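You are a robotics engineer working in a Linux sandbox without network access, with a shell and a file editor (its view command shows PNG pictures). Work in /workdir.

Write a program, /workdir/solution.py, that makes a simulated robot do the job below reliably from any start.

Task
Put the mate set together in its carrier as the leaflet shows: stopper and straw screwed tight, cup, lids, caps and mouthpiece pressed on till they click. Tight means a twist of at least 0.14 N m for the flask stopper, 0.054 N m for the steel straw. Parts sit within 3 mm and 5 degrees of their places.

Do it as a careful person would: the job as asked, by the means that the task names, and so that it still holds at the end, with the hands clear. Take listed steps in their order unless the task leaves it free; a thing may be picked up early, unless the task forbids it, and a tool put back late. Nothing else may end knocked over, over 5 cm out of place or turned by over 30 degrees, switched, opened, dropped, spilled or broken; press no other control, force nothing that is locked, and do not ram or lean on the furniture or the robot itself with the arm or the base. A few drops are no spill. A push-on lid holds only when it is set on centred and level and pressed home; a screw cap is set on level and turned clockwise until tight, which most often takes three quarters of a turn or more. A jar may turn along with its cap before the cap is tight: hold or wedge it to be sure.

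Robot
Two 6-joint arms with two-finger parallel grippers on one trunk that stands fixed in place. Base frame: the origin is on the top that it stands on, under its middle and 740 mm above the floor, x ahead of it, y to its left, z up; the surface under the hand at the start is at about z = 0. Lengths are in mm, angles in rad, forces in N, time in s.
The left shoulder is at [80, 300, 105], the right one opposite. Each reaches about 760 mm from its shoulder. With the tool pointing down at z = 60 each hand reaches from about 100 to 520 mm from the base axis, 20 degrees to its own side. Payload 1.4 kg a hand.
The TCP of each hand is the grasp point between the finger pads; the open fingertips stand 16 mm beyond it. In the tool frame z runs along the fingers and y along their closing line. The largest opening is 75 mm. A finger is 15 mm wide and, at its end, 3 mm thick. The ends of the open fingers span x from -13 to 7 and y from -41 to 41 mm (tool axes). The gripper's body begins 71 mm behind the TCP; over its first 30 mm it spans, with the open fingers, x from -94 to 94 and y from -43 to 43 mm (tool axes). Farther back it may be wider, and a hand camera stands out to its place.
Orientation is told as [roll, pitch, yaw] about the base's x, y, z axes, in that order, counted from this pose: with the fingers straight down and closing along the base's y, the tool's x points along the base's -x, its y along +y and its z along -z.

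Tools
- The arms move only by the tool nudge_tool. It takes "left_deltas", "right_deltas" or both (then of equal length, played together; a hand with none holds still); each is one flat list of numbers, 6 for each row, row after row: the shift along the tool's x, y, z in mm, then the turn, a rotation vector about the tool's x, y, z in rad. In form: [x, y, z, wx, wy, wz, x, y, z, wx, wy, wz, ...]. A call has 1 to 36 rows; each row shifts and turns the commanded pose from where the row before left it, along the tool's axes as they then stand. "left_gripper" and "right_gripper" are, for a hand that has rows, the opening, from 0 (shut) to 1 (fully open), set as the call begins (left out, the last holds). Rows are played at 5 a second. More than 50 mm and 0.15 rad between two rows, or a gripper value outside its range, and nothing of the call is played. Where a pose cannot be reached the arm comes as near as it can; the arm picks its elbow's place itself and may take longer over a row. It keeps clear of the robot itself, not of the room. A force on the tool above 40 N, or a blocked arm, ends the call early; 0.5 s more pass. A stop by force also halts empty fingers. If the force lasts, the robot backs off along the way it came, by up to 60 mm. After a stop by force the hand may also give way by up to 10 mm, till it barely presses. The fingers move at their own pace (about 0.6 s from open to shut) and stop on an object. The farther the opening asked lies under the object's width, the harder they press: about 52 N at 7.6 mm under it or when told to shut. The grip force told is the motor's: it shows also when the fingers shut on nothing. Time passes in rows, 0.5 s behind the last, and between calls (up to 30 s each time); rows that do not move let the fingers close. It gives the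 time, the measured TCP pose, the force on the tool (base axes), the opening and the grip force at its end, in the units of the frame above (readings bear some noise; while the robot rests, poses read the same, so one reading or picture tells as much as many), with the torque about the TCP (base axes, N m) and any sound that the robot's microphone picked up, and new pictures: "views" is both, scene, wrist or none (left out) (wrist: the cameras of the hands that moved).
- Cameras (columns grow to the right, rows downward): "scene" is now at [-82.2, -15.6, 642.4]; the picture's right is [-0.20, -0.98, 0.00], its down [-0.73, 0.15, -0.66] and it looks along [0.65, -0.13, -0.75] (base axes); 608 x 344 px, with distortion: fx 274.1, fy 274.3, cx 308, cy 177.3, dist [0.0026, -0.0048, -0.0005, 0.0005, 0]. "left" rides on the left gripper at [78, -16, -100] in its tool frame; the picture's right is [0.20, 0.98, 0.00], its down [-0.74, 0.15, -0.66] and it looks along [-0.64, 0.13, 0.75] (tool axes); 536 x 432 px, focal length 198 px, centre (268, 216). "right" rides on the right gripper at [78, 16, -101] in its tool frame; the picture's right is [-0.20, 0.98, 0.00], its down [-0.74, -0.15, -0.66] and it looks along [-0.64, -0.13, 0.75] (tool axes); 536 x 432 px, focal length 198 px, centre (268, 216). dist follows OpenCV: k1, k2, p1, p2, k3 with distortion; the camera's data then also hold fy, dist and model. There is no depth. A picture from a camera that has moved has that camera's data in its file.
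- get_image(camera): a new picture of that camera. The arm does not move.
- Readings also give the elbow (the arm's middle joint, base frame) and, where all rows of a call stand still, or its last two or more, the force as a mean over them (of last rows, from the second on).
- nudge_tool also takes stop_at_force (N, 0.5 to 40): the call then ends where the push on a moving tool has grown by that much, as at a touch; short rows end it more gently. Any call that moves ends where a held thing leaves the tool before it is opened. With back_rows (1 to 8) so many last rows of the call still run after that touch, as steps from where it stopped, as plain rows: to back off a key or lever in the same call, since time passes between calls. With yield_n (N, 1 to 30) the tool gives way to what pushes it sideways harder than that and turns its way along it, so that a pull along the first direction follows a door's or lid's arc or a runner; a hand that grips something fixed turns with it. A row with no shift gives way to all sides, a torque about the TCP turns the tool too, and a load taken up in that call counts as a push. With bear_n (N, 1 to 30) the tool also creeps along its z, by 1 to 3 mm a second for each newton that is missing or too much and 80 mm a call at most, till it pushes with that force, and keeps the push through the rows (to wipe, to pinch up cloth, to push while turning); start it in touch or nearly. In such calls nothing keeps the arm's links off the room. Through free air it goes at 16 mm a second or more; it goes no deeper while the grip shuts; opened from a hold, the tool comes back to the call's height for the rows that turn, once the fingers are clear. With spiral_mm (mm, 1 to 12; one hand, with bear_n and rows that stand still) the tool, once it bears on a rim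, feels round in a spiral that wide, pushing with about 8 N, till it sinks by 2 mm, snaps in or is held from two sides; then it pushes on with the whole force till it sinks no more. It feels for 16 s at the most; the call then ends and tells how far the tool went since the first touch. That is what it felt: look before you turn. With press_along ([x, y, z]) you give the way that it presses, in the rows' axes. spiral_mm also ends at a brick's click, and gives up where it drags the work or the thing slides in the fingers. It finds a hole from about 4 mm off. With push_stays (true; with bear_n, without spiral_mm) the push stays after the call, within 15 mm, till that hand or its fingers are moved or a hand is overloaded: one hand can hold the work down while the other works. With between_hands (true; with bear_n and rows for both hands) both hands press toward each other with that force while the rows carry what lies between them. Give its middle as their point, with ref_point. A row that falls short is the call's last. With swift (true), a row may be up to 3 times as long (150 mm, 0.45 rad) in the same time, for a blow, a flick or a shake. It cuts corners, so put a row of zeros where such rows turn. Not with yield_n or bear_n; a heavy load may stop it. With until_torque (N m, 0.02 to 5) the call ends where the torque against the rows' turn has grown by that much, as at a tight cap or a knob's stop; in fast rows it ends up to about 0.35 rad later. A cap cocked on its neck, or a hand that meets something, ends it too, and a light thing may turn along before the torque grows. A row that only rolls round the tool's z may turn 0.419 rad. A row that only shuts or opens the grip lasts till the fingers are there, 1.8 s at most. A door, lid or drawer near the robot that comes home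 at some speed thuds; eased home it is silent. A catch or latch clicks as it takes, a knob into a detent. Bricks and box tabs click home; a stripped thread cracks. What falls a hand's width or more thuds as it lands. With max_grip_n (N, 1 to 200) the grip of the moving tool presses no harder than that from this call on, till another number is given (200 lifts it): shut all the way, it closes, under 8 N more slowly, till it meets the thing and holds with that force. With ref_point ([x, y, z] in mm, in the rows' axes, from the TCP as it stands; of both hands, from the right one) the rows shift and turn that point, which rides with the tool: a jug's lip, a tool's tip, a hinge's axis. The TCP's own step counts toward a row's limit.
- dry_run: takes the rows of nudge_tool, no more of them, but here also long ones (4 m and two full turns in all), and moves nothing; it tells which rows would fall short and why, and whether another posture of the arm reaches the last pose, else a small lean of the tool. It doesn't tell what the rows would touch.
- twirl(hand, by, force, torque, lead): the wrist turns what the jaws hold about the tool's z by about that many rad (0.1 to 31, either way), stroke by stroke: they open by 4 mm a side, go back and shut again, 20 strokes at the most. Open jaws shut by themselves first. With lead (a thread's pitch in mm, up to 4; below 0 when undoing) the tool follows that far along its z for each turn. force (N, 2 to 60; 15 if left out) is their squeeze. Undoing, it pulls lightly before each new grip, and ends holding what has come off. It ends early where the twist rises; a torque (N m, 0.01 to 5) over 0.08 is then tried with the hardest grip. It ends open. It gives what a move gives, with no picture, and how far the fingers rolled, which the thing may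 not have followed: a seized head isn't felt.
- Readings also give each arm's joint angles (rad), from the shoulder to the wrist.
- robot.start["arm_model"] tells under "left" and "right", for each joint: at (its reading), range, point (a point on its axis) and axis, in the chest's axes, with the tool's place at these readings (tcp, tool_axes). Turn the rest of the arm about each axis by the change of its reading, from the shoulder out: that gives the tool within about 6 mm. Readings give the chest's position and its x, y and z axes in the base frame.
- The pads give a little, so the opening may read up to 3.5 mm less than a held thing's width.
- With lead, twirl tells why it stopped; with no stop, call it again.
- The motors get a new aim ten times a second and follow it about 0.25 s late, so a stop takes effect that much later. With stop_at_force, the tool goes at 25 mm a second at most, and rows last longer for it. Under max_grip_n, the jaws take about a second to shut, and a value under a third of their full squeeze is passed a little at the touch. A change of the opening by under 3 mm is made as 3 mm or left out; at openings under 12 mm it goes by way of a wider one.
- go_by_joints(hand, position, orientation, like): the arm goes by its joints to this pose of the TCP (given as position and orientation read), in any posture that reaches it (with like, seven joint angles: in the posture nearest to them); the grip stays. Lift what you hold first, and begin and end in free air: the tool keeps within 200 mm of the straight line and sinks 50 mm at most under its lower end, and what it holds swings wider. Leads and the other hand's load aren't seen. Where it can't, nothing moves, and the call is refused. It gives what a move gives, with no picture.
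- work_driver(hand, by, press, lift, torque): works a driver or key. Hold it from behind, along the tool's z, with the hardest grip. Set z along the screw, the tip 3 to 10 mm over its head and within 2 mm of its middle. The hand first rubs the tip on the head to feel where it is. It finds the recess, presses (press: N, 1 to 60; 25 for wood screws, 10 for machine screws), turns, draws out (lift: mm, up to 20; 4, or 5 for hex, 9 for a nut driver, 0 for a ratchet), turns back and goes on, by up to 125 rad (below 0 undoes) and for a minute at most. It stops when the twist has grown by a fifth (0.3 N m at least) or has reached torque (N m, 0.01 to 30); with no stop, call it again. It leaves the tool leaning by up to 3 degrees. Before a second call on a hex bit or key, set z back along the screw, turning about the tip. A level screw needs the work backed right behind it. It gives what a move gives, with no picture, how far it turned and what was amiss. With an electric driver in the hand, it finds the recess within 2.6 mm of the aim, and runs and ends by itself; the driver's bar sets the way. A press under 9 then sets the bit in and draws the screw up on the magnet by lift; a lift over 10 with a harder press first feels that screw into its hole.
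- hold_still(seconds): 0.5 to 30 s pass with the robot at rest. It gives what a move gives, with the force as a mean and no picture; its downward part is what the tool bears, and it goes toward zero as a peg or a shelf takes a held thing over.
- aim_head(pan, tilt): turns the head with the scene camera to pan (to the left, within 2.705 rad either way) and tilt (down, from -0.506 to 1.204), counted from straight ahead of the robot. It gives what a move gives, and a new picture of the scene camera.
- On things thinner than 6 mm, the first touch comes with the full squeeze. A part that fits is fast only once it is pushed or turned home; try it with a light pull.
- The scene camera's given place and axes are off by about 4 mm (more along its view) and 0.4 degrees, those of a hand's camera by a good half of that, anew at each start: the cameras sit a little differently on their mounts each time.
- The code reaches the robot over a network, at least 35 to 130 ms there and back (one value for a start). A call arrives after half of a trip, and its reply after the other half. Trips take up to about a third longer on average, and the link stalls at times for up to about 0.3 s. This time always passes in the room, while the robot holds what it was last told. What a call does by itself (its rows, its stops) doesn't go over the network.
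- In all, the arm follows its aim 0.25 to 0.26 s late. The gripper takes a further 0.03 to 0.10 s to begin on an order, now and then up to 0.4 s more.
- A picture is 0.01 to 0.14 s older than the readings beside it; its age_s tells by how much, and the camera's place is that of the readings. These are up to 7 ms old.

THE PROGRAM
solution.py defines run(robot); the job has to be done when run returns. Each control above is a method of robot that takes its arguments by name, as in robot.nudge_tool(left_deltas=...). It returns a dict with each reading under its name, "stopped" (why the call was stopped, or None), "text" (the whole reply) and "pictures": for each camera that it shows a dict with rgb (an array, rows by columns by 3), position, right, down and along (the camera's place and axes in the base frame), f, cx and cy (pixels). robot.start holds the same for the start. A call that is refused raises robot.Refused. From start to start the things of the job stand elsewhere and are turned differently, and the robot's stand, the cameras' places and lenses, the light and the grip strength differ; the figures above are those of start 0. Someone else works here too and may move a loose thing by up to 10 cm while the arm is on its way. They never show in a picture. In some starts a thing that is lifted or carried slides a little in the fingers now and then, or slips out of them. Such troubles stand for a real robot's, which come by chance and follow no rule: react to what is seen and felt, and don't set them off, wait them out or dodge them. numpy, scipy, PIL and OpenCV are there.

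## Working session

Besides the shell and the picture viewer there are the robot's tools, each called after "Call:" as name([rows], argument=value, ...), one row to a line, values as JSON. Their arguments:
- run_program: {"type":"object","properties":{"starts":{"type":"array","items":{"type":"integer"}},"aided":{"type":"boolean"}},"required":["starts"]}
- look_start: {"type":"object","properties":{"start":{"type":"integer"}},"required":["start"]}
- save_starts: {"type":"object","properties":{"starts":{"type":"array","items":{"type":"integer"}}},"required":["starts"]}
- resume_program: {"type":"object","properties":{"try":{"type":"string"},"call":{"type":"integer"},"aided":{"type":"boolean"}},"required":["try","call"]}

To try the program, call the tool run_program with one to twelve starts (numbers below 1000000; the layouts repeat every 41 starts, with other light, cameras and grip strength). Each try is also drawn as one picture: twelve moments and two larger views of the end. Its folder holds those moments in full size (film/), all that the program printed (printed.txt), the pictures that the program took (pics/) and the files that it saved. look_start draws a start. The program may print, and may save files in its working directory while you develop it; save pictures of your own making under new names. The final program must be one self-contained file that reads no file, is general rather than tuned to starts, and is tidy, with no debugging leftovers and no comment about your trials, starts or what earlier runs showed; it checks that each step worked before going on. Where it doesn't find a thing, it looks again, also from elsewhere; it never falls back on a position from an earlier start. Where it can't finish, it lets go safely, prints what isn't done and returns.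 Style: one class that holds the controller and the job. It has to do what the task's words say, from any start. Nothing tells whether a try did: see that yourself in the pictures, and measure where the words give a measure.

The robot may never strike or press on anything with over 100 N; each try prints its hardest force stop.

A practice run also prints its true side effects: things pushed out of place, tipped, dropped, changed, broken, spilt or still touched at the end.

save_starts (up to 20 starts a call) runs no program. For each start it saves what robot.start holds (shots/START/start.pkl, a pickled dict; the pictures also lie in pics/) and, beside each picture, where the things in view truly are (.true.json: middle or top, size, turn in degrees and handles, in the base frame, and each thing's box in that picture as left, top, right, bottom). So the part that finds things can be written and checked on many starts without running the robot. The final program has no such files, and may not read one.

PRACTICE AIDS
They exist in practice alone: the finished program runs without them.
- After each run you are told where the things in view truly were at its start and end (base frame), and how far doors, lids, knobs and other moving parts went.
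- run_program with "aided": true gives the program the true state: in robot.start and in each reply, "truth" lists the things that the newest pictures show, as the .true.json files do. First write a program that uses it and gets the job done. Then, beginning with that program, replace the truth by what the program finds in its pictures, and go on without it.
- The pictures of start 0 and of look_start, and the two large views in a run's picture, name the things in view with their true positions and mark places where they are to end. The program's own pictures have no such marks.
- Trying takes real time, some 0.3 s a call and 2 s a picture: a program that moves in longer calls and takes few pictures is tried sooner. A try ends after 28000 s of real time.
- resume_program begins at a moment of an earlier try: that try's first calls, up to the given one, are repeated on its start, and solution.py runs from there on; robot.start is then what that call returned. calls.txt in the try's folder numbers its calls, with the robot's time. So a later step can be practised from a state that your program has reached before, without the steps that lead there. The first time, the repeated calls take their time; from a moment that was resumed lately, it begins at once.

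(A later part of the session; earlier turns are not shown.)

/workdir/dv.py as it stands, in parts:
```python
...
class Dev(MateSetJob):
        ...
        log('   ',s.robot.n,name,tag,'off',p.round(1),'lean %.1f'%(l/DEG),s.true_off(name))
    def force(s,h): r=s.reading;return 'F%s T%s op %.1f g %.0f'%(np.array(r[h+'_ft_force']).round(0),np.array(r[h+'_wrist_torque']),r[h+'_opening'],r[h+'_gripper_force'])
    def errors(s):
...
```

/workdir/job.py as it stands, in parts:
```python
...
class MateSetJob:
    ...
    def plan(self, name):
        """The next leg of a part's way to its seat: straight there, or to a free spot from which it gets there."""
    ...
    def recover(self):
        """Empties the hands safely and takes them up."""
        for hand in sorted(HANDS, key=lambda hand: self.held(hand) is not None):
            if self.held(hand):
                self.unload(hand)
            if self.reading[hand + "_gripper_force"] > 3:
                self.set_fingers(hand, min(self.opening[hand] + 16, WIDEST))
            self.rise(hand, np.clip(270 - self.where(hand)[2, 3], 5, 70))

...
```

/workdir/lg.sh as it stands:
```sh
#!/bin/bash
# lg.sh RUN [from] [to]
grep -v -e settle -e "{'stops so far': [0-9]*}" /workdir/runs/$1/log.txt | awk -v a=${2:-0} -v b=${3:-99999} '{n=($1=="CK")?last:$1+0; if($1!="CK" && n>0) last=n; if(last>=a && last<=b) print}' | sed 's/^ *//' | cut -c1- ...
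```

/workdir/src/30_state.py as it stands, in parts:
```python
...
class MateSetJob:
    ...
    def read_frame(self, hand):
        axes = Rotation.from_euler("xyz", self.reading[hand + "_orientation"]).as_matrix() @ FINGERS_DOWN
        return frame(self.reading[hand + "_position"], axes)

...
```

```bash
cd /workdir
cat > rv.sh <<'E'
#!/bin/bash
# rv.sh NNN [pattern]: batch review, repeats collapsed
for d in runs/$1_start*; do echo "== ${d#runs/}"; grep -h -E "${2:-SETBACK|FAILED|STAGED|UNPRESSED|LOST|relocated|STRAIGHT|END|Trace|Error|out of reach:|RIGHT}" $d/log.txt | sed -E 's/^ *//; s/out of reach: (\w+) hand.*\(row [0-9]+: ([^;(]*).*/OOR \1 \2/; s/ \| missed.*//' | awk '{k=$2 $3 $4 $5 $6 $7 $8 $9; if(c[k]++<2) print; else n++} END{if(n) print "(+" n " repeats)"}' | cut -c1-${W:-130} | head -${H:-14}; done
E
for x in "19 50" "19 408" "36 105" "36 722"; do set -- $x; echo "-- $x"; awk -v a=$2 '$1>=a-2 && $1<=a' runs/028_start$1/replies.txt | sed -E 's/ ; (left|right)_(orientation|wrist_torque|joint angles|elbow) \[[^]]*\]//g; s/left_/l/g; s/right_/r/g; s/position/p/g; s/ft_force/F/g; s/gripper_force/g/g; s/opening/o/g' | cut -c1-330; done; ./lg.sh 028_start19 33 52;  ./lg.sh 028_start19 385 410 | cut -c1-150
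```

```text
-- 19 50
48 nudge_tool {'max_grip_n': 30, 'rgripper': 0.0, 'rdeltas': 2} | stopped None ; t 141.1 ; lp [165.1, 683.2, 331.5] ; lF [0.6, -0.3, -0.4] ; lmean force [-0.06, -0.37, -0.22] ; lo 75.1 ; lg 0.0 ; rp [215.1, -442.8, 67.6] ; rF [0.4, 0.1, -0.2] ; rmean force [0.21, -0.31, 0.44] ; ro 43.2 ; rg 27.8
49 nudge_tool {'rdeltas': 5} | stopped stopped in row 5 (right hand): the held thing left the tool; the commanded pose is now the measured one ; t 143.5 ; lp [165.3, 683.0, 331.5] ; lF [0.3, -0.2, -0.4] ; lo 75.1 ; lg 0.1 ; rp [215.6, -441.8, 106.4] ; rF [-0.9, 0.0, 0.7] ; ro 8.2 ; rg 0.1 ; stopped in row 5 (right hand) the held
50 nudge_tool {'views': 'wrist', 'rdeltas': 1} | stopped None ; t 144.3 ; lp [165.3, 683.1, 331.5] ; lF [-0.1, 0.2, -0.4] ; lmean force [0.21, 0.03, 0.06] ; lo 75.1 ; lg 0.0 ; rp [214.9, -442.5, 106.6] ; rF [0.5, -0.3, 0.2] ; rmean force [0.06, 0.2, 0.18] ; ro 0.7 ; rg 0.0
-- 19 408
406 nudge_tool {'rdeltas': 5} | stopped None ; t 875.3 ; lp [175.9, 682.4, 336.0] ; lF [-0.5, -1.5, 0.0] ; lo 75.1 ; lg 0.0 ; rp [466.0, -334.2, 126.4] ; rF [-2.0, 0.8, -2.0] ; ro 13.9 ; rg 30.9
407 nudge_tool {'views': 'wrist', 'rdeltas': 1} | stopped None ; t 876.1 ; lp [175.9, 682.4, 336.0] ; lF [-0.5, -1.2, -1.1] ; lmean force [-0.15, -1.17, -0.89] ; lo 75.1 ; lg 0.1 ; rp [466.0, -334.2, 126.4] ; rF [-1.8, 0.1, -1.4] ; rmean force [-1.86, 0.31, -1.4] ; ro 13.9 ; rg 30.8
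408 nudge_tool {'rdeltas': 36} | stopped stopped in row 25 (right hand): the held thing left the tool; the commanded pose is now the measured one ; t 882.4 ; lp [176.1, 682.3, 336.0] ; lF [-0.3, -0.3, 1.0] ; lo 75.1 ; lg 0.2 ; rp [306.9, -111.9, 207.1] ; rF [0.1, -0.3, 0.3] ; ro 0.7 ; rg 0.0 ; heard thud ; stopped in row 25 (rig
-- 36 105
103 nudge_tool {'ldeltas': 5} | stopped None ; t 260.9 ; lp [125.7, 398.6, 182.2] ; lF [-1.7, 0.3, -3.1] ; lo 57.2 ; lg 50.7 ; rp [184.6, -669.7, 313.3] ; rF [-0.2, 0.5, -1.8] ; ro 59.5 ; rg 0.1
104 nudge_tool {'views': 'wrist', 'ldeltas': 1} | stopped None ; t 261.7 ; lp [125.8, 398.6, 182.2] ; lF [-1.8, 0.6, -4.6] ; lmean force [-0.78, 0.11, -3.83] ; lo 57.2 ; lg 50.7 ; rp [184.6, -669.8, 313.3] ; rF [0.1, 1.0, -1.3] ; rmean force [-0.23, 1.09, -1.43] ; ro 59.5 ; rg 0.1
105 nudge_tool {'ldeltas': 36} | stopped stopped in row 32 (left hand): the held thing left the tool; the commanded pose is now the measured one ; t 269.5 ; lp [253.3, 340.1, 209.4] ; lF [0.3, 1.3, 1.3] ; lo 0.0 ; lg 39.2 ; rp [184.6, -669.8, 313.4] ; rF [-0.8, 0.5, -1.2] ; ro 59.5 ; rg 0.0 ; stopped in row 32 (left hand) the he
-- 36 722
720 nudge_tool {'rdeltas': 5} | stopped None ; t 1683.3 ; lp [163.8, 677.2, 325.1] ; lF [0.3, -1.2, -1.2] ; lo 73.8 ; lg 0.1 ; rp [314.8, -169.7, 83.3] ; rF [-1.3, 0.4, -2.0] ; ro 12.7 ; rg 30.8
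721 nudge_tool {'views': 'wrist', 'rdeltas': 1} | stopped None ; t 1684.1 ; lp [163.8, 677.2, 325.1] ; lF [-0.4, -0.5, -0.2] ; lmean force [0.07, -0.59, -1.07] ; lo 73.8 ; lg 0.1 ; rp [314.6, -169.2, 83.4] ; rF [1.4, 0.4, -1.6] ; rmean force [0.96, -0.38, -0.73] ; ro 12.7 ; rg 30.3
722 nudge_tool {'rdeltas': 35} | stopped stopped in row 30 (right hand): the held thing left the tool; the commanded pose is now the measured one ; t 1691.6 ; lp [164.2, 677.0, 325.2] ; lF [-0.5, -0.6, 0.6] ; lo 73.8 ; lg 0.1 ; rp [202.2, 132.2, 227.0] ; rF [0.5, 0.3, -0.9] ; ro 0.8 ; rg 0.0 ; heard thud ; stopped in row 30 (rig
33 found filter 
survey 
CK survey call 33 132s wait 61 cpu 28 t 108 rss 328
33 plan left merit 13.0 [ 447.41 -113.24   55.15   -0.62    0.5 ] [220.53  16.1   69.17  -1.26   0.5 ] carrier 0.1s
33 plan right merit 5.6 [ 602.88 -401.68   56.66    0.42    0.8 ] [218.02 -50.2   70.69   1.21   0.8 ] carrier 0.4s
33 plan right merit 12.7 [ 467.57 -329.64   93.29   -0.07    0.4 ] [222.65   6.82 143.35   1.69   0.4 ] filter 0.1s
33 plan left merit 13.5 [214.25 345.36  33.15   0.91   0.5 ] [435.86   3.27  33.15  -0.67   0.5 ] None 2.4s
33 plan right merit 9.5 [ 623.43 -520.09   24.71   -0.37    0.7 ] [ 215.67 -117.5   110.13    1.07    0.7 ] sugar tin 0.3s
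33 plan left merit 12.4 [237.33 247.04  25.96   0.12   0.5 ] [ 215.66 -176.75  133.27   -1.26    0.5 ] yerba tin 0.3s
33 plan right merit 10.6 [361.6  104.13  42.41   1.34   0.7 ] [ 208.47 -261.9   213.43    0.25    0.7 ] flask 0.2s
33 plan right merit 12.6 [ 474.52 -378.7    50.97   -0.19    0.4 ] [220.16   7.28 194.15   1.09   0.4 ] straw 0.2s
33 plan right merit 14.0 [ 369.42 -421.86   21.58   -0.38    0.2 ] [ 217.66 -112.96  136.      0.87    0.2 ] yellow lid 0.3s
33 plan left merit 12.4 [ 516.07 -103.19   19.87   -0.72    0.6 ] [ 215.37 -175.86  156.2    -1.26    0.6 ] green lid 0.3s
33 ASSEMBLE sugar tin
34 plan right merit 14.0 [ 217.12 -444.86   70.51   -0.75    0.3 ] [ 217.29 -113.75   84.53    0.87    0.3 ] carrier 0.1s
49 !! stopped in row 5 (right hand): the held thing left the tool; the commanded pose is now the measured one
50 LOST sugar tin sugar tin yaw 117 z 0 tilt 0 xy [220.0, -443.0]
50 SETBACK sugar tin : the sugar tin slipped out of the fingers | yellow lid:6 | missed set()
CK recover call 52 169s wait 86 cpu 34 t 148 rss 328
52 ASSEMBLE sugar tin
385 mate cup lowered F[-1.  1.  3.] T[-0.04 -0.08 -0.04] op 55.4 g 35 off [ 0.  -0.2  0.2] lean 0.2 true [ 1. -1.] dz 0.0 tilt 0
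386 mate cup delivered off [-0.1 -1.1 -0.2] lean 0.2 true [ 1. -1.] dz 0.0 tilt 0
390 mate cup DONE off [-0.3 -0.9 -0.3] lean 0.5 true [-0. -1.] dz 0.0 tilt 0
CK mate cup call 390 848s wait 666 cpu 94 t 839 rss 328
390 ASSEMBLE straw
391 plan right merit 12.7 [ 468.4  -329.21   92.98   -0.07    0.4 ] [223.34   7.55 142.67   1.69   0.4 ] filter 0.1s
407 picked F[-2.  0. -1.] T[-0.02 -0.04 -0.01] op 13.9 g 31 straw yaw -82 z 45 tilt 0 xy [470.0, -334.0] pinch [ 0.1 -0.1 73.9]
408 !! stopped in row 25 (right hand): the held thing left the tool; the commanded pose is now the measured one
408 SETBACK straw : the right hand was stopped on its way | yellow lid:8 straw:110 mouthpiece:7 leaflet:6 | missed set()
CK recover call 410 881s wait 695 cpu 97 t 885 rss 328
410 ASSEMBLE straw
```

```bash
cd /workdir && wc -l src/*.py
```

```text
   242 src/10_geometry.py
   223 src/20_shapes.py
    45 src/22_parts.py
   174 src/25_pictures.py
   126 src/30_state.py
   220 src/40_motion.py
   359 src/50_seeing.py
   156 src/55_plans.py
   307 src/60_handling.py
   109 src/80_job.py
  1961 total
```

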